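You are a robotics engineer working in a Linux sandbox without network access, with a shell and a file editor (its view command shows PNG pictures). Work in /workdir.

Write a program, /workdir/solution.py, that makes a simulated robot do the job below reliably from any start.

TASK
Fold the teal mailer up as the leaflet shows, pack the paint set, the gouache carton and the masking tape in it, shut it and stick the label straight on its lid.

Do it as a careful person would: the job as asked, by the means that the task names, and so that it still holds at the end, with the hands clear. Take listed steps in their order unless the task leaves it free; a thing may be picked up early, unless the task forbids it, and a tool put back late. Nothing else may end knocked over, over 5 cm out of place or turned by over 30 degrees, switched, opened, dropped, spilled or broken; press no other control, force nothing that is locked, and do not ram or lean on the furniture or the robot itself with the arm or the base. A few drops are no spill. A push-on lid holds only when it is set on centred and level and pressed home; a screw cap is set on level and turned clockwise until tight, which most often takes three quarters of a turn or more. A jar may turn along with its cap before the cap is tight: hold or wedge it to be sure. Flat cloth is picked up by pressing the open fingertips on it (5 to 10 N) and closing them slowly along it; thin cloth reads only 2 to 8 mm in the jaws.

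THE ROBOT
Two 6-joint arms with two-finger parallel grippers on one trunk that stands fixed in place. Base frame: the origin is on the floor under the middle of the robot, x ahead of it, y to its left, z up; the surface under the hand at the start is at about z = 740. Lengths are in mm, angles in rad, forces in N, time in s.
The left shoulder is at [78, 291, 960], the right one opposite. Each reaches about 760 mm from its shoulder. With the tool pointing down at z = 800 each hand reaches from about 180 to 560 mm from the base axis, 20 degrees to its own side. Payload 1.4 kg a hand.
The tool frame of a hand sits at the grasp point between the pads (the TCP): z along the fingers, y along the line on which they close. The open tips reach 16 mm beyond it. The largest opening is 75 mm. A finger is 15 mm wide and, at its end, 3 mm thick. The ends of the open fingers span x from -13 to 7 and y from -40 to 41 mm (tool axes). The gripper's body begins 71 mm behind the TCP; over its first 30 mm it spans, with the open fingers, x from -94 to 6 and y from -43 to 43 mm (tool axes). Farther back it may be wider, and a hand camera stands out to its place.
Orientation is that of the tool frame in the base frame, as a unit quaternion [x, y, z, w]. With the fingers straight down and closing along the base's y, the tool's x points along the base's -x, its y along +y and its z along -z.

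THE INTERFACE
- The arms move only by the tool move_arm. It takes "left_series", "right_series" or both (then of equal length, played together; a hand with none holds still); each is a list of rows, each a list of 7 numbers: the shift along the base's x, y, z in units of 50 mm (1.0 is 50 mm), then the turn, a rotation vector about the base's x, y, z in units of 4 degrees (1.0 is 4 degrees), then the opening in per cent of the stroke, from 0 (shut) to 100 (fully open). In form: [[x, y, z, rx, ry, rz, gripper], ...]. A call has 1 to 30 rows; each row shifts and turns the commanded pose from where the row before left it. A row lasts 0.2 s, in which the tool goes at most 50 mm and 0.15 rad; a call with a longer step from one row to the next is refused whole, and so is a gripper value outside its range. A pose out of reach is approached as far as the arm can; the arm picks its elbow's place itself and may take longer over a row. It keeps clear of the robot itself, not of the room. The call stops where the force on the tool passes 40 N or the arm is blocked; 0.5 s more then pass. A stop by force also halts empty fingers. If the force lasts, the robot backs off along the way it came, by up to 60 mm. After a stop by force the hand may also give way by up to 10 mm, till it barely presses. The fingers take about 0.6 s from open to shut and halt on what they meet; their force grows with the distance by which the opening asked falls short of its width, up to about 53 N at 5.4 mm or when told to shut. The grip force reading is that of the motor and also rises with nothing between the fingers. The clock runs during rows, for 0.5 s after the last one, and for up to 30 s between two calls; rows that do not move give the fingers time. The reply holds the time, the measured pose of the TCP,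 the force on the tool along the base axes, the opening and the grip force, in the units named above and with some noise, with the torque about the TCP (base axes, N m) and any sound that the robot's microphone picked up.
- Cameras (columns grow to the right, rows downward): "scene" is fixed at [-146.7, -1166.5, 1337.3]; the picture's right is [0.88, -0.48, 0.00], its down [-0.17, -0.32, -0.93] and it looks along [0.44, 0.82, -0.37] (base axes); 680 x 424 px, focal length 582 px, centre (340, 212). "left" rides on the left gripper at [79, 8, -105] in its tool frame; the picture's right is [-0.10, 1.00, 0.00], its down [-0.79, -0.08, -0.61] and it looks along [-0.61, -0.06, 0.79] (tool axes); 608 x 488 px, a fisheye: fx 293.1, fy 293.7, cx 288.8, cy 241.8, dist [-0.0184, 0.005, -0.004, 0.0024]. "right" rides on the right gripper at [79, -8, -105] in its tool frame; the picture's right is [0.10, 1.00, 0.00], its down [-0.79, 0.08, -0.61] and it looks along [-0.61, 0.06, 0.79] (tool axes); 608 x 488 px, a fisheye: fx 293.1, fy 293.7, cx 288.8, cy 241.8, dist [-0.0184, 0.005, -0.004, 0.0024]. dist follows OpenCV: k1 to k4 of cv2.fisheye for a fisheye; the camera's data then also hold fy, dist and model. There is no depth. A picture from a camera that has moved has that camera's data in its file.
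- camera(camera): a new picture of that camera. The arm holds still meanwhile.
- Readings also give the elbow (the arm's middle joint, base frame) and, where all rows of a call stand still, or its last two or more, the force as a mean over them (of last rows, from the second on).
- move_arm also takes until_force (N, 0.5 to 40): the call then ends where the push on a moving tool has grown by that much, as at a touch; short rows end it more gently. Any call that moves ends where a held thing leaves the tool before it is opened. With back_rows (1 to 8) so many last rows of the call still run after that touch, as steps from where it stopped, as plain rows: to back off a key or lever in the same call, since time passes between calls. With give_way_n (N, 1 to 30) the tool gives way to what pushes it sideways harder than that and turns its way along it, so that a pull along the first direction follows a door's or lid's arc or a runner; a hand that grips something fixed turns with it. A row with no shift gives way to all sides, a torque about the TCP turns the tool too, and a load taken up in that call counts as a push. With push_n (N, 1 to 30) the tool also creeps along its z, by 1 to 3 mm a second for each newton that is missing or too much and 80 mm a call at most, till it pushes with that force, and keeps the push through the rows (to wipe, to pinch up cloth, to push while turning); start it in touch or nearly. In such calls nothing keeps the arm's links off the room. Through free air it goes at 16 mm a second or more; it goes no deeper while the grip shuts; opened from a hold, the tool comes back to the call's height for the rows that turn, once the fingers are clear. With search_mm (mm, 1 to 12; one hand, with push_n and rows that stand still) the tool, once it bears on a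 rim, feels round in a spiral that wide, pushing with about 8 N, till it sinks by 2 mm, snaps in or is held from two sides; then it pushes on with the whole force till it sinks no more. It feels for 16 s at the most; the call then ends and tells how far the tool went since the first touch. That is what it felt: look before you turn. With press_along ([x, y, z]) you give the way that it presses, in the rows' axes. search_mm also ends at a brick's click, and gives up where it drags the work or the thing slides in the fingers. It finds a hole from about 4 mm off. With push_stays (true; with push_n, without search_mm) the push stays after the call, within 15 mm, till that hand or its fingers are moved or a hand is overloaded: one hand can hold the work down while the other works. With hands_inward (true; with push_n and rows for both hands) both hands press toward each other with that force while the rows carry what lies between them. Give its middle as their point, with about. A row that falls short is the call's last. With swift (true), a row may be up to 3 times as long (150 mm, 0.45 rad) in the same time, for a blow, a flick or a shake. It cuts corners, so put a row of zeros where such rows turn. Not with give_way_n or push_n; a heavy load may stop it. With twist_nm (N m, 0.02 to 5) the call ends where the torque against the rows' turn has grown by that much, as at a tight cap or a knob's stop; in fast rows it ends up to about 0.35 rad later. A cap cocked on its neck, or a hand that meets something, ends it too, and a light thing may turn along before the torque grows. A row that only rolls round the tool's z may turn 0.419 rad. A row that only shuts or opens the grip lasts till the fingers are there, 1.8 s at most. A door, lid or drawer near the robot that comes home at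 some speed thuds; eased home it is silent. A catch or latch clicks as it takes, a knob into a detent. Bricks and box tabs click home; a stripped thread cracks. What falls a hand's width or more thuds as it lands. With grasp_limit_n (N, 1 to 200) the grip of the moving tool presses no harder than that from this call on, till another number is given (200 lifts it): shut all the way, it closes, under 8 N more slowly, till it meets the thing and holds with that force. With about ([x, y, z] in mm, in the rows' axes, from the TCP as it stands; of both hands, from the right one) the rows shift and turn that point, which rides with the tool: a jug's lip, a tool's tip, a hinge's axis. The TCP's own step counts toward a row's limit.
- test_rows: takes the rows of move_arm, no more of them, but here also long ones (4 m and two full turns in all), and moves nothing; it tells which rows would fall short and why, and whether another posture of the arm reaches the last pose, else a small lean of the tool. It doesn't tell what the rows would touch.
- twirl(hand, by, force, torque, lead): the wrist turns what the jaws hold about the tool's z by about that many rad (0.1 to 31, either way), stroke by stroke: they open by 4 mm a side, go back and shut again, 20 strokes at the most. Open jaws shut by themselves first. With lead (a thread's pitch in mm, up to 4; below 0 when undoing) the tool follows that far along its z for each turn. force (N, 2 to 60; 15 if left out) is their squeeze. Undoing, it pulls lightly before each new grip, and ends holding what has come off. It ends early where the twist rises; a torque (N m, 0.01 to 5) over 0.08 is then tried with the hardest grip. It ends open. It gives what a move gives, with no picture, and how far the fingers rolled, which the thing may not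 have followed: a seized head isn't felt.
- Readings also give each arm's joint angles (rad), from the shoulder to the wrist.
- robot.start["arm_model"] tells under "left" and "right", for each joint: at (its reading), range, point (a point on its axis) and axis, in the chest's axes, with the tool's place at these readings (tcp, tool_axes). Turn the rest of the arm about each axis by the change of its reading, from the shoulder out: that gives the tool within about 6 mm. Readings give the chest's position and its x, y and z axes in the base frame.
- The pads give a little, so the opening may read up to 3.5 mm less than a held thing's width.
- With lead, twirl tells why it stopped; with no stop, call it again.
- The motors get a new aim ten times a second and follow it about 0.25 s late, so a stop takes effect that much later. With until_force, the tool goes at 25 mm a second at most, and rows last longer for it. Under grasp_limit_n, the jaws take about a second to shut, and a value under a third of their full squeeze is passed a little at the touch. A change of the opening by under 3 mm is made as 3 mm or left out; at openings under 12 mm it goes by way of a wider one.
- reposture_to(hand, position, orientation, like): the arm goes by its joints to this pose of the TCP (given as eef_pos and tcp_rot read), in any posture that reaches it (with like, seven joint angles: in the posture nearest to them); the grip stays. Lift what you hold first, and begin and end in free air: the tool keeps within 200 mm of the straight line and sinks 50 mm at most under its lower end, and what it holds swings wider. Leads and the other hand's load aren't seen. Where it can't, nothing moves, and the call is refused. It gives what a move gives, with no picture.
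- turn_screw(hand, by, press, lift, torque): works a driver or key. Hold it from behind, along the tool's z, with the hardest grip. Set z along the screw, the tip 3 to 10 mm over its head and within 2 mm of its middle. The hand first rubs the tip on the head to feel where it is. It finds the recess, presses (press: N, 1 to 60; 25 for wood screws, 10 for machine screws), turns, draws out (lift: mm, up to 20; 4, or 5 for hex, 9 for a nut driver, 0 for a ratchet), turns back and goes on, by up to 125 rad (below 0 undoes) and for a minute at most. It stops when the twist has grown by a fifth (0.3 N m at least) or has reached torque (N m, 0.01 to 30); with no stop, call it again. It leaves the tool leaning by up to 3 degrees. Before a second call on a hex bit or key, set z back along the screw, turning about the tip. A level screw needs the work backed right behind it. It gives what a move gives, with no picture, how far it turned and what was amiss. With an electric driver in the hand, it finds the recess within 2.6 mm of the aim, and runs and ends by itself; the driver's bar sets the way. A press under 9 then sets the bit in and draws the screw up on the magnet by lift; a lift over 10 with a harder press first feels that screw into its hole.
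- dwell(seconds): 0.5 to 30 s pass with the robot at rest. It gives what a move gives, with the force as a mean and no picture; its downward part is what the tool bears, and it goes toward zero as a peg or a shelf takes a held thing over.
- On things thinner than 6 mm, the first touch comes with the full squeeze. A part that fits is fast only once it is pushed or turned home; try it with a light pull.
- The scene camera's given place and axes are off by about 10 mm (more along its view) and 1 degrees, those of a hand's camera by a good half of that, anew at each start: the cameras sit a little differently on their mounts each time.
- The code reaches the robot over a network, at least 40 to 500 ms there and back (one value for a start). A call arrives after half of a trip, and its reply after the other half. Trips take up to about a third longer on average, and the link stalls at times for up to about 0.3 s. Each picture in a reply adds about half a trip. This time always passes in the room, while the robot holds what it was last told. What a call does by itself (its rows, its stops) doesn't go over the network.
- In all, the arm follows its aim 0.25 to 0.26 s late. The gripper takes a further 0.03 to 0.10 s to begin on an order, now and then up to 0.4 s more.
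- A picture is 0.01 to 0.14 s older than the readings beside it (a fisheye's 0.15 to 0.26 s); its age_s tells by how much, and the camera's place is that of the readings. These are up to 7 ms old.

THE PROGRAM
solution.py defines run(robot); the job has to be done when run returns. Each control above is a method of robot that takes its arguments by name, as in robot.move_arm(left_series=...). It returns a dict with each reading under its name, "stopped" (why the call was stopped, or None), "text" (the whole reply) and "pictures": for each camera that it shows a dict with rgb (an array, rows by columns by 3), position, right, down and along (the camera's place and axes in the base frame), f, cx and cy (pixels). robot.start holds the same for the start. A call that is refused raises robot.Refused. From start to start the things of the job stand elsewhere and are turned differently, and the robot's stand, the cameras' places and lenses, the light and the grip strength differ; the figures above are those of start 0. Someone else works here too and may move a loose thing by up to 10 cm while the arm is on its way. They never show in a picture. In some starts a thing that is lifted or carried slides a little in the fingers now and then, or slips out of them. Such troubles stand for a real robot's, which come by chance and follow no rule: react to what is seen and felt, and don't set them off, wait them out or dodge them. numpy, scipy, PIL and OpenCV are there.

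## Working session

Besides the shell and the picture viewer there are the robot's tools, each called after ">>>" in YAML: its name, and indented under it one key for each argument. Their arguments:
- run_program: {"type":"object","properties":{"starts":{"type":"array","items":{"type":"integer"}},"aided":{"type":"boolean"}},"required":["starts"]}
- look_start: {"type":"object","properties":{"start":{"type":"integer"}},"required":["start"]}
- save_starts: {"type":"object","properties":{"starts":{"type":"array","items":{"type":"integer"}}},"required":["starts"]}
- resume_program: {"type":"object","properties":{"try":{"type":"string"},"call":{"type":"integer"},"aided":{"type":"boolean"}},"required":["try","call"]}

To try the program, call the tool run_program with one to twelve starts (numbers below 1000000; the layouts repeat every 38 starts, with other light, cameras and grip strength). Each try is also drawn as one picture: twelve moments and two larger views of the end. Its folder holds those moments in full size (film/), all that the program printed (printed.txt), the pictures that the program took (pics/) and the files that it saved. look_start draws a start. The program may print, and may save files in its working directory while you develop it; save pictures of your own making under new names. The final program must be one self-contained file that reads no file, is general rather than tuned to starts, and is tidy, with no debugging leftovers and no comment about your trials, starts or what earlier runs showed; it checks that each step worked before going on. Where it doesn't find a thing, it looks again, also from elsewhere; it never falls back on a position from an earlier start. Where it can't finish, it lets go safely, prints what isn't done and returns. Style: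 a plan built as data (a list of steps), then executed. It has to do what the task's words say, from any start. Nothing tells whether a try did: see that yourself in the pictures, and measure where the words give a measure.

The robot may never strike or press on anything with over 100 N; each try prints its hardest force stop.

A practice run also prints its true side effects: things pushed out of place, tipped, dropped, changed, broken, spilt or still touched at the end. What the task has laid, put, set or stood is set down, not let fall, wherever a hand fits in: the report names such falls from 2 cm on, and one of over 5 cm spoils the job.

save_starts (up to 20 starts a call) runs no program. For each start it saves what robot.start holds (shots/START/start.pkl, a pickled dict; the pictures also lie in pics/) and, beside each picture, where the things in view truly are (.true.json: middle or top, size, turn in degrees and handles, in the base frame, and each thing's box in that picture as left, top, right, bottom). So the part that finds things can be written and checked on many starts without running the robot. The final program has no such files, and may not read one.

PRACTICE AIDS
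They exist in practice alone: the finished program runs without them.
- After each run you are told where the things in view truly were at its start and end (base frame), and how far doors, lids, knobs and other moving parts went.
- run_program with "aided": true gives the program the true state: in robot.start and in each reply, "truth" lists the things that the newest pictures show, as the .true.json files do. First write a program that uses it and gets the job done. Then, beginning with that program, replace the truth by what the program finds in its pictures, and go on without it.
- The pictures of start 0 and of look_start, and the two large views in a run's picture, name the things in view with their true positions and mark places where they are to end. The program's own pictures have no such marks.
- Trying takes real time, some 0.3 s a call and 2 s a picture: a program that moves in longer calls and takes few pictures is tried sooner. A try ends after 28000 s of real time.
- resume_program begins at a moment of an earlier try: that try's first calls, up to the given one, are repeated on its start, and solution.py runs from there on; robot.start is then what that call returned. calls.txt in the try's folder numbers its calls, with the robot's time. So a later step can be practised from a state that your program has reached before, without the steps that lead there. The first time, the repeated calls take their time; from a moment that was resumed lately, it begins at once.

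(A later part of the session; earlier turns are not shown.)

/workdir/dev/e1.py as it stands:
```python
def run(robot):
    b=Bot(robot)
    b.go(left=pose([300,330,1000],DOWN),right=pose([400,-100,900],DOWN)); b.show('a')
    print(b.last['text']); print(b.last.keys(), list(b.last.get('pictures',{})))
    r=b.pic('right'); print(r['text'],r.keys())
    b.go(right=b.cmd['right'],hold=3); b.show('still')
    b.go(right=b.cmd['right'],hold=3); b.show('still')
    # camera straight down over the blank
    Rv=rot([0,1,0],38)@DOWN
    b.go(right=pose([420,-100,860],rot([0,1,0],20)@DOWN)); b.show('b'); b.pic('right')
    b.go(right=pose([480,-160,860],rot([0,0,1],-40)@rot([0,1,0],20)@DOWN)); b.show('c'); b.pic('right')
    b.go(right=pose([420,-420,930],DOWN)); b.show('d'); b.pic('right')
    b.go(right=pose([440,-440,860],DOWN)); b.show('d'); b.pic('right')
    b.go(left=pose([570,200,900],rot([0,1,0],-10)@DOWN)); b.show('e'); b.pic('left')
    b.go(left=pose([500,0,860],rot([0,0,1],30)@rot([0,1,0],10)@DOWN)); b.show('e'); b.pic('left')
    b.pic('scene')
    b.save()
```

```bash
cd /workdir/v3; cat e1.py
```

```text
# ---------------------------------------------------------------- the job

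class Job:
    """All that is known about the robot and the things."""

    def __init__(self, robot):
        self.rig, self.mailer = Rig(robot), Mailer()
        self.goods = {thing.name: thing for thing in (
            Thing('gouache carton', (92, 28, 22), 0, 'blue', 8), Thing('paint set', (72, 54, 21), 3, 'red', 22),
            Thing('masking tape', (50, 50, 19), 25, 'yellow', 8))}
        self.label = Thing('label', (80, 66, 0), 0, 'white')
        self.calibrated, self.room, self.stations, self.work_area = False, None, {}, None

    def hands(self, side):
        """The hand on this side of the mailer and the other one, in a frame that has that side at +x."""
        near, far = self.rig.arms[::-side]
        return Hand(self.rig, near, self.mailer, side), Hand(self.rig, far, self.mailer, side)

    def retire(self, arm, end, over=150):
        if not agree(arm.goal(), end, 25, 5):
            self.rig.travel(arm, [shifted(arm.goal(), Z * max(0, TABLE + over - arm.goal()[2, 3])), end])

    def park(self, arm):
        self.retire(arm, pose([270, arm.side * 330, TABLE + 220], aim(0, 0, 180)))

    def stand_by(self, arm, offset=ZERO):
        """Takes a hand to its side of the mailer, from where its camera looks at it."""
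        x, y = np.clip(self.mailer.frame[:2, 3], [320, -110], [430, 110])
        arm.grip = 0
        self.retire(arm, pose([x - 30, y + arm.side * 190, TABLE + 215] + offset, aim(-65 * arm.side, 22, 180)))

    def sight(self, arm, *free):
        """Finds the mailer and the angles of some creases with one hand's camera; gives the picture."""
        for offset in ZERO, np.array([-30, 0, 70]), np.array([20, arm.side * 80, 50]):
            self.stand_by(arm, offset)
            picture = self.rig.look(arm)
            if self.mailer.locate(picture, free):
                return picture
        raise Trouble('the mailer is not to be made out')

    def let_go(self):
        """Brings both hands to safety, whatever they were doing; goods in the jaws are first set down."""
        for arm in sorted(self.rig.arms, key=lambda arm: arm.push[2] < -5):
            hand = Hand(self.rig, arm, Place(on_table(0, 0, 0)))
            try:
                if arm.holding and arm.width > 15:
                    p, R = hand.goal()
                    hand.move((p * [1, 1, 0] + Z * 8, R), step=5, until_force=8)
            except Trouble:
                pass
            arm.holding = False
            try:
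                hand.let_go(min(arm.width + 25, OPEN), 55 * (hand.tip()[2] < 210))
                self.park(arm)
            except Trouble as trouble:
                print(f'the {arm.name} hand is not free: {trouble}')


# ---------------------------------------------------------------- getting ready

def calibrate(job):
    """Fits the kinematics of both arms to views of the blank from many postures."""
    rig, mailer, survey = job.rig, job.mailer, Survey(job.rig)

    def view(arm):
        picture = rig.look(arm)
        frame, _, camera = fit_borders(picture, find_blank(picture), {}, (), (15, 3), (30, 20, 12, 6, 3, 2))
        found, shown = agreement(picture, camera, {}, 2)
        if found > max(70, 0.7 * shown):
            slack = 15 if survey.count(arm) >= 3 else 70
            moved = mailer.frame is None or norm(apply(frame, RIM) - apply(mailer.frame, RIM), axis=1).max() > slack
            mailer.frame = survey.add(arm, camera, frame, moved)

    for arm, other in (rig.arms, rig.arms[::-1]):
        job.park(other)
        for (toward, tilt, camera), (out, inward, up) in SURVEY_VIEWS:
            middle = on_table(400, 0, 0)[:3, 3] if mailer.frame is None else apply(mailer.frame, Y * 40)
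            middle[:2] = np.clip(middle[:2], [340, -130], [440, 130])
            way = heading(middle - shoulder(arm))
            T = pose(middle + bearing(way) * out + bearing(way - 90 * arm.side) * inward + Z * up,
                     aim(way - arm.side * toward, tilt, way - arm.side * camera))
            for _ in range(10):
                if arm.leeway(T) < 0.15:
                    T = shifted(T, -15 * bearing(way))
            rig.travel(arm, [T])
            view(arm)
        if survey.count(arm) < 6:
            raise Trouble(f'the {arm.name} camera does not show the blank')
        survey.trim(arm)
    job.calibrated = True


def lookouts(arm):
    """Poses from which a hand's camera overlooks its half of the table."""
    for x, y, z in (290, 120, 290), (280, 340, 290), (290, 550, 290), (400, 450, 270), (410, 230, 270), (410, 60, 270):
        yield pose([x, y * arm.side, TABLE + z], aim(0, 3, 180))


def spy(job, thing, picture):
    """Looks for one of the goods or for the label on its feeder in a picture."""
    if thing is not job.label:
        frame = find_thing(picture, thing, 0, lambda x, y: 120 < x < 760 and -300 < y < 680)
    else:
        frame = find_thing(picture, thing, LABEL_HEIGHT, lambda x, y: 150 < x < 700 and -660 < y < -100)
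        if frame is not None:
            def brightness(frame):
                return np.median(picture.sample(picture.project(apply(frame, area(-45, 45, 50, 95)))[None]))

            frame = min(thing.alike(frame), key=brightness)
            if brightness(frame) > 0.6 * picture.sample(picture.project(frame[:3, 3])[None, None]).max() + 25:
                frame = None
    if frame is not None:
        thing.frame = frame
    return frame is not None


def search(job, arm, things, least=0):
    """Looks from one lookout after another till it has seen these things; gives the pictures."""
    pictures, missing, arm.grip = [], set(things), 0
    for T in lookouts(arm):
        job.rig.cross(arm, T) if not pictures else job.rig.travel(arm, [T])
        pictures.append(job.rig.look(arm))
        missing -= {thing for thing in things if spy(job, thing, pictures[-1])}
        if not missing and len(pictures) >= least:
            return pictures
    raise Trouble('not to be seen: ' + ', '.join(thing.name for thing in missing))


def look_round(job):
    """Maps the table, finds the goods and the label, and chooses the mailer's stations."""
    rig, goods = job.rig, list(job.goods.values())
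    pictures = search(job, rig.right, [job.label], 3)
    job.park(rig.right)
    pictures += search(job, rig.left, goods, 3)
    loose = [job.mailer.points()] + [apply(thing.frame, block(*thing.size + 30)) for thing in goods]
    job.room = Room(pictures, loose, apply(job.label.frame, FEEDER))
    job.stations = {name: job.room.station(*needs) for name, needs in
                    (('sideways', SIDEWAYS), ('facing', FACING), ('closing', CLOSING))}
    sideways, facing, _ = job.stations.values()
    disc = block(430, 430, 0, 215)
    job.work_area = Clearance(covered_by(
        np.r_[apply(sideways, np.r_[RIM, disc, area(-40, 50, 260, 315)]), apply(facing, np.r_[disc, area(-255, 0, -60, 90)])]))
```

```bash
cd /workdir/v3; cat e2.py
```

```text
# ---------------------------------------------------------------- handling the goods

GRIP_HEIGHT = 7.0
PACKING_GRIPS = [(tilt, 0) for tilt in (12, 20, 28)]
MOVING_GRIPS = [(tilt, roll) for tilt in (0, 12, 28, 40) for roll in (0, -10, 10)]


def grip_pose(frame, grip, up=0):
    """The tool pose that takes a thing across its width; a grip is a tilt along the thing and a roll across it."""
    R = turn(X, grip[1]) @ aim(0, grip[0], 180)
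    return frame @ pose(Z * (GRIP_HEIGHT + up + abs(grip[1]) / 3) - R @ TIP, R)


def best_grip(job, thing, frame, grips):
    """How good the best grip on a thing at a frame is, the frame in which it is taken, and the grip."""
    others = Clearance(covered_by(*[apply(other.frame, other.points) for other in job.goods.values() if other is not thing]))
    fingers = np.array([(x, side * (thing.size[1] / 2 + 16), 0) for x in (-8, 22) for side in SIDES])

    def merit(frame, grip):
        poses = [grip_pose(frame, grip, up) for up in (0, 60)]
        body = apply(poses[0], area(-94, 0, -43, 43) - 72 * Z)
        room = min(others(apply(frame, fingers)).min(), job.room.clear(body).min() + 25, off_trunk(poses[0]))
        return min(job.rig.left.leeway(*poses), 0.4) - (grip[0] + 2 * abs(grip[1])) / 200 + min(room, 0) / 40

    return max(((merit(F, grip), F, grip) for F in thing.alike(frame) for grip in grips), key=lambda option: option[0])


def pick(job, thing, grips):
    """Takes up one of the goods with the left hand; gives the grip."""
    rig, arm = job.rig, job.rig.left
    for _ in range(4):
        _, frame, grip = best_grip(job, thing, thing.frame, grips)
        arm.grip = OPEN
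        rig.cross(arm, grip_pose(frame, grip, 60), 140)
        if not spy(job, thing, rig.look(arm)):
            search(job, arm, [thing])
        seen = min(thing.alike(thing.frame), key=lambda F: norm(difference(F, frame)[1]))
        if agree(seen, frame, 15, 16) and arm.goal()[2, 3] < TABLE + 120:
            break
    else:
        raise Trouble(f'the {thing.name} does not stay in place')
    hand = Hand(rig, arm, Place(seen))
    p, R = hand.local(grip_pose(seen, grip))
    opening = min(thing.size[1] + 24, OPEN)
    hand.move((p + Z * 28, R, ZERO, opening), step=15, rest=1)
    hand.move((p, R), step=8, rest=1)
    hand.move((p, R), grip=0, rest=7, grasp_limit_n=thing.squeeze)
    if not -7 < arm.width - thing.size[1] < 4:
        raise Trouble(f'the jaws shut to {arm.width:.0f} mm on the {thing.name}')
    arm.holding = True
    hand.move((p + Z * 50, R))
    return grip


def put(job, thing, frame, grip, over, gap):
    """Sets the thing in the left hand down at a frame, and opens the jaws by a gap."""
    arm = job.rig.left
    hand = Hand(job.rig, arm, Place(frame))
    p, R = hand.local(grip_pose(frame, grip))
    hand.go(p + Z * over, R, back=0)
    hand.move((p + Z * 12, R), step=12, rest=1)
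    hand.move((p, R, -Z), step=4, rest=1)
    arm.holding, thing.frame = False, frame
    hand.move((p, R), grip=min(arm.width + gap, OPEN), rest=5)
    hand.move((p + Z * over, R), step=12)


def in_the_way(job):
    """The goods that lie where the mailer is to be folded, or that cannot be gripped for packing, the nearest first."""
    goods = [thing for thing in job.goods.values() if job.work_area(apply(thing.frame, thing.points)).min() < 0
             or best_grip(job, thing, thing.frame, PACKING_GRIPS)[0] < 0.02]
    return sorted(goods, key=lambda thing: norm(thing.frame[:3, 3] - shoulder(job.rig.left)))


def set_aside(job):
    """Moves the nearest of the goods that are in the way to a free place."""
    arm, thing = job.rig.left, in_the_way(job)[0]
    grip = pick(job, thing, MOVING_GRIPS)
    others = Clearance(covered_by(job.mailer.points(), *[
        apply(other.frame, other.points) for other in job.goods.values() if other is not thing]))
    x, y, _ = thing.size / 2
    shapes = [area(-x, x, -y - more, y + more) for more in (0, 25)]

    def crowding(frame):
        body, fingers = (apply(frame, points) for points in shapes)
        r = norm(frame[:3, 3] - shoulder(arm))
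        lack = [10 - job.work_area(body).min(), 25 - job.room.clear(fingers).min(), 15 - others(fingers).min(),
                70 - job.room.clear(apply(frame, [X * 60])).min(), max(job.room.edge + 25, 215) - body[:, 0].min(), r - 470, 230 - r]
        return 10 * np.maximum(lack, 0).sum() + abs(frame[1, 3] - 380) + abs(r - 350) / 2

    frames = [on_table(x, y, heading([x, y] - shoulder(arm)[:2]) + more)
              for x in range(260, 561, 20) for y in range(200, 601, 20) for more in (-30, 0, 30)]
    frame = next(F for F in sorted(frames, key=crowding)
                 if arm.leeway(*[grip_pose(F, g) for g in (grip, PACKING_GRIPS[0])]) > 0.15)
    put(job, thing, frame, grip, 55, 16)
    arm.grip = OPEN
    if not spy(job, thing, job.rig.look(arm)):
        search(job, arm, [thing])


# ---------------------------------------------------------------- folding

FRONT_EARS, BACK_EARS = ([(name, side) for side in SIDES] for name in ('front ear', 'back ear'))
LID = ['back', 'lid', 'flap']


def is_at(job, station):
    """Looks whether the mailer lies at a station."""
    mailer = job.mailer
    arm = job.rig.left if station == 'sideways' and mailer.frame[1, 3] > 20 else job.rig.right
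    job.stand_by(job.rig.arms[arm is job.rig.left])
    job.sight(arm, *LID * (station != 'sideways'))
    return agree(mailer.frame, job.stations[station], 18, 4)


def carry_blank(job):
    """Slides the blank a stretch of its way, between two fingertips that stand in opposite nooks of its outline."""
    rig, start = job.rig, job.mailer.frame
    goods = Clearance(covered_by(*[apply(thing.frame, thing.points) for thing in job.goods.values()]))
    pair, frames = route(rig.arms, job.room, goods, start, job.stations['sideways'])
    seats, end = pair[:, 0], frames[-1]
    inward = np.outer(SIDES, unit(seats[1] - seats[0]))

    def ways(*stops):
        return {arm: [(standing(arm, apply(F, seat + out * off + Z * z)), F[:3, :3] @ d * squeeze - 2 * Z * (z == 0), 0)
                      for F, off, z, squeeze in stops] for arm, (seat, out), d in zip(rig.arms, pair, inward)}

    for arm, ((T, _, _),) in ways((start, 16, 40, 0)).items():
        arm.point, arm.grip = TIP, 0
        rig.cross(arm, T, 110)
    rig.move(ways((start, 16, 10, 0), (start, 16, 0, 0)), step=10, rest=1)
    rig.move(ways((start, 0, 0, 3.5)), step=6, rest=1)
    rig.move(ways(*[(F, 0, 0, 3.5) for F in frames]), step=15, rest=1)
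    aimed = end
    for _ in range(3):
        tips, wanted = np.array([apply(arm.now(), TIP) for arm in rig.arms]), apply(end, seats)
        spin = turn(Z, wrap(heading(wanted[1] - wanted[0]) - heading(tips[1] - tips[0])))
        error = shifted(about(tips.mean(0), spin), (wanted - tips).mean(0) * [1, 1, 0])
        if not 4 < norm(apply(error, tips) - tips, axis=1).max() < 40:
            break
        aimed = error @ aimed
        rig.move(ways((aimed, 0, 0, 3.5)), step=10, rest=1)
    rig.move(ways((end, 0, 0, 0), (end, 16, 2, 0), (end, 16, 50, 0)), step=15)
    job.mailer.frame = end


def arc(crease, out, angle, r):
    """A point r from a crease on the outer face of a panel at this angle, the face's normal and the way up the panel."""
    up = bearing(out) * cos(angle) + Z * sin(angle)
    normal = Z * cos(angle) - bearing(out) * sin(angle)
    return np.r_[crease, BOARD / 2] + up * r - normal * BOARD / 2, normal, up


def pad(R, out, opening):
    """The end of the pad of the finger that lies toward a bearing."""
    return TIP + Y * np.sign(R[:, 1] @ bearing(out)) * opening / 2


def prise(hand, crease, out, width, R, push, top):
    """Presses a pad against a flat panel's cut edge and takes it up by friction, so that a gap stays under it."""
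    edge, _, n = arc(crease, out, 0, width)
    hand.work_with(pad(R, out, 45))
    hand.go(edge + n * 10 + Z * 10, R, 60, grip=45)
    hand.move((edge + n * 9, R, -3 * Z), (edge, R, -3 * n - 3 * Z), (edge, R, -push * n - 3 * Z), step=4, rest=1)
    hand.work_with(hand.point + R.T @ (edge - hand.tip()))
    stayed = hand.stroke([(*arc(crease, out, angle, width), R) for angle in np.linspace(0, top, 6)[1:]], push / 6, push / 2, push)
    p = hand.tip()
    hand.move((p, R), (p + n * 25 + Z * 2, R), (p + n * 50 - Z * 15 * (width > 100), R))
    if not stayed:
        raise Trouble('the pad slid off the edge')


def front_stands(job):
    job.sight(job.rig.right, 'front', *FRONT_EARS)
    return job.mailer.angles['front'] > 74


def raise_front(job):
    """The left hand holds the base down; the right one gets under the front wall and folds it far over."""
    (hand, holder), angles, crease = job.hands(1), job.mailer.angles, (-26, -56.5)

    def axes(angle):
        return aim(90, np.interp(angle, [90, 150], [28, 45]), 180)

    holder.press((-26, 18, BOARD), aim(270, 50, 180), (0, -5, -25))
    if angles['front'] < 8:
        prise(hand, crease, 270, 54.5, aim(90, 9, 180), 14, 28)
    R = axes(0)
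    hand.work_with(pad(R, 270, 20))
    hand.go(np.array([-26, -121, 12]), R, 30, back=0, grip=20)
    hand.move(([-26, -121, 2], R, -3 * Z), ([-26, -107, 2], R, 5 * Y - 2 * Z), step=4, rest=1)
    hand.stroke([(*arc(crease, 270, angle, r), axes(angle)) for angle, r in (
        (15, 49), (30, 47), (45, 44), (65, 42), (85, 42), (105, 42), (122, 42), (136, 42), (146, 43), (155, 44), (163, 45))], 3, 18)
    hand.move(*[(arc(crease, 270, angle, 44)[0], axes(angle)) for angle in (150, 120, 95, 75)], ([-26, -100, 80], R), step=12)
    holder.withdraw(60)
    job.park(holder.arm)
    angles.update(dict.fromkeys(FRONT_EARS, -40), front=87)


def back_stands(job):
    job.sight(job.rig.right, *LID, 'front')
    return job.mailer.angles['back'] > 62


def raise_back(job):
    """The right hand holds the base down; the left one lifts flap, lid and back wall, and folds the wall far over."""
    (holder, hand), angles, crease = job.hands(1), job.mailer.angles, (0, 56.5)

    def axes(angle):
        return aim(270, np.interp(angle, [55, 120], [72, 40]), 180)

    holder.press((0, -21, BOARD), aim(90, 11, 180), (0, 2, -20))
    if angles['back'] < 24:
        R = aim(270, 35, 180)
        if spot('flap', angles, 46, 0)[0][2] < 12:
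            prise(hand, (0, 95), 90, 172.5, aim(270, 14, 180), 5, 38)
        hand.work_with(pad(R, 90, 40))
        hand.go(np.array([0, 280, 10]), R, 60, grip=40)
        hand.move(([0, 280, 5], R), ([0, 250, 5], R), step=5, rest=1)
        if hand.tip()[1] > 259:
            raise Trouble('the finger does not get under the flap')
        hand.move(*[(p, R, n) for p, n, _ in (arc(crease, 90, angle, r) for angle, r in (
            (5, 192), (15, 190), (30, 188), (45, 186), (60, 186), (75, 186), (88, 186)))], step=25, rest=5)
        hand.move(*[(arc(crease, 90, angle, r)[0], R) for angle, r in ((65, 190), (45, 195), (42, 250))], step=25)
    hand.work_with(TIP)
    hand.go(np.array([0, 290, 70]), axes(50), back=0, grip=0)
    hand.move(([0, 140, 28], axes(50)), (arc(crease, 90, 45, 46)[0], axes(50)), step=15)
    hand.stroke([(*arc(crease, 90, angle, 47), axes(angle)) for angle in (60, 75, 90, 105, 115, 125, 133, 140)], 3, 14)
    hand.wait(6)
    hand.move(*[(arc(crease, 90, angle, 44)[0], axes(angle)) for angle in (140, 120, 90, 65)],
              ([0, 150, 50], axes(55)), ([0, 260, 70], axes(55)), step=12)
    holder.withdraw(110)
    job.park(hand.arm)
    angles.update(back=77, lid=-14, flap=0)


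def hold_front(job, hand, over=110):
    """Pinches the front wall with the hand that comes from -x."""
    hand.pinch((-35, -58, 32), turn(X, 3) @ aim(0, 25, 180), 36, (0.8, 4.5), over)
    job.mailer.angles['front'] = 87


def leave_front(job, hand):
    p, R = hand.goal()
    hand.move((p, R), step=8)
    hand.move((p, R), grip=36, rest=3)
    hand.move((p + [-25, 0, 60], R), (p + [-110, 0, 70], R))
    job.stand_by(hand.arm)


def turn_to_face(job):
    """Turns the mailer by its front wall till that wall faces the robot."""
    _, hand = job.hands(1)
    job.park(job.rig.right)
    hold_front(job, hand, 260)
    hand.shove(job.stations['facing'])
    leave_front(job, hand)


def ears_in(job, side):
    ears = [('front ear', side), ('back ear', side)]
    job.sight(job.hands(side)[0].arm, *LID, 'front', *ears)
    return all(job.mailer.angles[ear] > 78 for ear in ears)


def fold_ear(job, hand, side, wall):
    angles, name, end = job.mailer.angles, wall + ' ear', 1 if wall == 'back' else -1
    first = min(angles[name, side], 50)

    def at(angle, force=0):
        p, n, _ = spot((name, 1), {**angles, (name, 1): angle}, 36, end * 84)
        if wall == 'back':
            R = lean(np.interp(angle, [30, 160], [45, 25]), np.interp(angle, [60, 140], [30, 42]))
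        else:
            R = lean(25, np.interp(angle, [-50, 40, 100, 155], [5, 18, 18, 0]))
        return p - n * np.interp(angle - first, [0, 60], [14, 6]), R, n * force

    p, R, _ = at(first - 20)
    hand.work_with(TIP)
    hand.go(p + ([40, 0, 0] if wall == 'back' else [0, -12, 0]), R, 110, back=0, grip=0)
    hand.move((p, R), *[at(angle, np.interp(angle, [0, 170], [1, 3])) for angle in np.linspace(first, 172, 8)],
              step=10, rest=12 if wall == 'back' else 2)
    p, R, _ = at(135)
    hand.move(at(172), at(135), (p + [10, 0, 45], R), step=12)
    angles[name, side] = 90


def fold_ears(job, side):
    """The far hand holds the front wall upright; the near one strokes both ears of its side in."""
    hand, holder = job.hands(side)
    hold_front(job, holder)
    holder.push(-15 * Z)
    job.sight(hand.arm, *LID)
    for wall in 'front', 'back':
        if job.mailer.angles[wall + ' ear', side] <= 78:
            fold_ear(job, hand, side, wall)
    job.stand_by(hand.arm)
    leave_front(job, holder)


def side_wall(side):
    return [(name, side) for name in ('outer', 'top', 'inner')]


def wall_rolled(job, side):
    job.sight(job.hands(side)[0].arm, *LID, ('outer', side))
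    return job.mailer.angles['outer', side] > 82


def hold_back_ear(job, hand, watcher):
    """Pins the mailer with the fingertips on its base and a back ear between them.

    A side wall rolls over only while the back wall is just short of upright. So the ear is first pulled down to its stop,
    and then gripped anew at such a height that the fingertips land a little before the ear would.
    """
    angles = job.mailer.angles

    def pulling(angle, force=0):
        p = spot(('back ear', 1), {'back': angle, ('back ear', 1): 90}, 31, 71.5)[0]
        return p * [0, 1, 1] + 90 * X, lean(0, np.interp(angle, [60, 90], [15, 32])), -force * Z

    def wall():
        job.sight(watcher.arm, *LID)
        return angles['back']

    p, R, _ = pulling(angles['back'])
    hand.work_with(TIP)
    hand.go(p + 4 * X, R, 110, back=50, grip=46)
    hand.move((p, R), grip=0, rest=7, grasp_limit_n=10)
    hand.move(pulling(angles['back'], 1), pulling((angles['back'] + 90) / 2, 5), pulling(90, 14), step=4, rest=1)
    wanted, seat, R = wall() - 5.5, np.array([90, 25, 6.0]), lean(0, 19)
    for _ in range(4):
        hand.push(-3 * Z)
        hand.push(-3 * Z, grip=14, rest=3)
        hand.move((seat, R, -4 * Z), step=4, rest=2)
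        short, seat[2] = wanted - wall(), hand.tip()[2]
        aimed = height = seat[2] + 0.55 * max(short, 0)
        for _ in range(4):
            hand.move(([*seat[:2], aimed], R), rest=1)
            if hand.tip()[2] > height - 0.8:
                break
            aimed += 0.6 * (height - hand.tip()[2])
        hand.push(ZERO, grip=0, rest=4, grasp_limit_n=200)
        if not 0.8 < hand.arm.width < 5:
            raise Trouble('the back ear is not in the jaws')
        hand.move((seat, turn(X, short) @ R, -22 * Z), step=4, rest=1)
        if abs(wall() - wanted) < 3:
            break


def hold_side(hand, p=(90, -5, 28), R=lean(0, 25), force=12):
    """Pinches a finished side wall and presses it down."""
    hand.pinch(p, R, 38, (6.5, 13), back=50)
    hand.push(-force * Z)


def scoop_up(hand, holder):
    """The far hand tips the mailer, so that the near one gets under the flat side panel and raises it."""
    def scoop(outer, top, inner, tilt, force):
        edge, n, _ = spot(('inner', 1), dict(zip(side_wall(1), (outer, top, inner))), 53, -5)
        slope = max(outer + top + inner, 99 - tilt)
        along = np.array([cos(slope), 0, sin(slope)])
        return edge - 20 * along - 3 * np.cross(along, Y), lean(tilt, 25), n * force

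    (p, R), hold, tipped, low = holder.goal(), holder.arm.push, about(-93 * X, turn(Y, -5)), lean(42, 25)
    holder.move((apply(tipped, p), tipped[:3, :3] @ R, -5 * Z), step=8, rest=2)
    hand.go(np.array([222, -5, 16]), low, 110, back=20, grip=0)
    hand.move(([222, -5, 11], low), ([196, -5, 10], low), step=5, rest=1)
    hand.rig.move({**holder.way((p, R, hold + X)), **hand.way(scoop(10, 6, 4, 42, 0.7))}, step=6, rest=2)
    hand.move(*[scoop(*stop) for stop in (
        (22, 11, 6, 44, 1.2), (38, 15, 8, 46, 1.5), (55, 18, 8, 46, 1.5), (72, 20, 8, 44, 2), (88, 22, 9, 42, 2))], step=7, rest=2)


def fork(x, z, opening, tilt, inward, down):
    """A stop with the jaws astride a side wall and the inner fingertip at x and z."""
    middle = np.array([x, -5, z]) + opening / 2 * np.array([cos(tilt), 0, -sin(tilt)])
    return middle, lean(tilt, 28), -inward * X - down * Z, opening


def draw_down(hand):
    """Squeezes a rolled wall just so hard that its tabs stand over their slots, and draws it down till they click."""
    R = lean(0, 28)
    for squeeze in 24, 32, 20:
        hand.move(([90, -5, 17], R), step=4)
        hand.move(([90, -5, 17], R), grip=0, rest=7, grasp_limit_n=squeeze)
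        hand.move(([90, -5, 9], R, -24 * Z), rest=4)
        hand.move(([90, -5, 11], R), rest=2)
        if hand.rig.clicks:
            break
        hand.move(([90, -5, 11], R), grip=16, rest=3)
    hand.let_go(34, 70)


def roll_wall(job, side):
    """One finger backs the outer wall while the other rolls the inner wall over; then they draw it down till it clicks."""
    (hand, holder), angles = job.hands(side), job.mailer.angles
    anchor, _ = job.hands(-side)
    if angles['outer', -side] > 80:
        hold_side(anchor)
        job.sight(hand.arm, *LID)
    else:
        job.sight(anchor.arm, *LID)
        hold_back_ear(job, anchor, hand)
    hand.work_with(TIP)
    if angles['outer', side] < 25:
        scoop_up(hand, holder)
        hand.move(fork(70, 80, 45, 36, 2, 1), step=5, rest=1)
    else:
        hand.go(*fork(66, 68, 75, 32, 0, 0)[:2], 130, back=50, grip=75)
        hand.move(fork(46, 80, 75, 32, 2, 0), fork(31, 82, 75, 32, 3, 0), step=5, rest=2)
    job.rig.clicks = 0
    for stop in ((58, 68, 53, 32, 2.5, 2), (52, 58, 48, 24, 3, 3), (53, 45, 43, 14, 3, 4),
                 (57, 33, 38, 6, 3, 4), (63, 22, 32, 2, 3, 4), (68, 13, 30, 0, 2, 3)):
        hand.move(fork(*stop), step=5, rest=1)
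    draw_down(hand)
    job.stand_by(hand.arm)
    holder.let_go(34, 70)
    job.stand_by(holder.arm)
    angles.update(zip(side_wall(side), (90, 82, 98)), back=89, front=89)
    angles['front ear', side] = angles['back ear', side] = 90


def latch_wall(job, side):
    hand, _ = job.hands(side)
    hand.go(np.array([89, -5, 17]), lean(0, 28), back=65, grip=38)
    draw_down(hand)


def move_tray(job):
    """Slides the tray by a side wall to where it is to be packed and shut."""
    hand, _ = job.hands(1)
    hold_side(hand, force=1)
    hand.shove(job.stations['closing'])
    hand.let_go(38, 60)


def on_flap(angles, lid, flap):
    """The pinch on the tuck flap, for the hand that comes from -x, with the lid and the flap at these angles."""
    p, n, _ = spot('flap', {**angles, 'lid': lid, 'flap': flap}, 18, -30)
    return p + n * BOARD / 2, turn(X, max(angles['back'] + lid + flap - 90, 0)) @ aim(0, 25, 180)


def hold_flap(job, hand, nearer=0):
    """Pinches the tuck flap from above, stands the lid nearly upright and draws the tray to its station, or nearer."""
    angles = job.mailer.angles
    hand.pinch(*on_flap(angles, angles['lid'], angles['flap']), 60, (0.8, 4.5), 260, 50)
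    angles.update(back=90, lid=-8, flap=8)
    job.mailer.frame = shifted(job.stations['closing'], -nearer * X)
    hand.move(on_flap(angles, -8, 8), step=8, rest=1)


def wing_in(job, side):
    job.sight(job.hands(side)[0].arm, 'lid', 'flap', ('wing', side))
    return job.mailer.angles['wing', side] > 82


def fold_wing(job, side):
    """The far hand holds the lid by its flap; the near one strokes the wing far over."""
    (hand, holder), angles = job.hands(side), job.mailer.angles

    def at(angle):
        p, n, up = spot(('wing', 1), {**angles, ('wing', 1): angle}, 35, 177.7)
        R = lean(np.interp(angle, [30, 160], [40, 28]), np.interp(angle, [20, 140], [15, 42]))
        return p - n * np.interp(angle, [0, 60, 130, 170], [10, 4, 4, 0]), n, up, R

    hold_flap(job, holder, 15)
    holder.push(-12 * spot('lid', angles, 50, 0)[2])
    job.sight(hand.arm, 'lid', 'flap')
    p, n, _, R = at(0)
    hand.work_with(TIP)
    hand.go(p - n * 12 + 40 * X, R, 150, back=0, grip=0)
    hand.move((p - n * 12, R))
    hand.stroke([at(angle) for angle in (10, 35, 60, 85, 110, 130, 150, 172)], 2, 3)
    p, _, _, R = at(85)
    hand.move(*[at(angle)[::3] for angle in (172, 150, 120, 85)], (p + [50, -10, 20], R), step=12)
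    job.stand_by(hand.arm)
    holder.let_go(40, 60)
    job.stand_by(holder.arm)
    angles.update({('wing', side): 93, 'lid': -12, 'flap': 5})


def flap_folded(job):
    job.sight(job.rig.right, 'lid', 'flap')
    return job.mailer.angles['flap'] > 78


def fold_flap(job):
    """The left hand holds the tray; the right one lays the lid back and folds the flap far over."""
    (holder, hand), angles = job.hands(-1), job.mailer.angles
    hold_flap(job, hand)
    job.sight(holder.arm, 'lid', 'flap')
    hold_side(holder, (90, -33, 40), lean(1, 31), 10)
    for bends in (-20, 45), (-40, 85), (-55, 115), (-65, 135), (-70, 150):
        hand.move(on_flap(angles, *bends), step=12)
    hand.wait(10)
    hand.move(on_flap(angles, -55, 115), on_flap(angles, -40, 90), step=12, rest=1)
    hand.let_go(40, 70)
    job.stand_by(hand.arm)
    holder.let_go(36, 50)
    job.stand_by(holder.arm)
    angles.update(lid=-37, flap=88)
```

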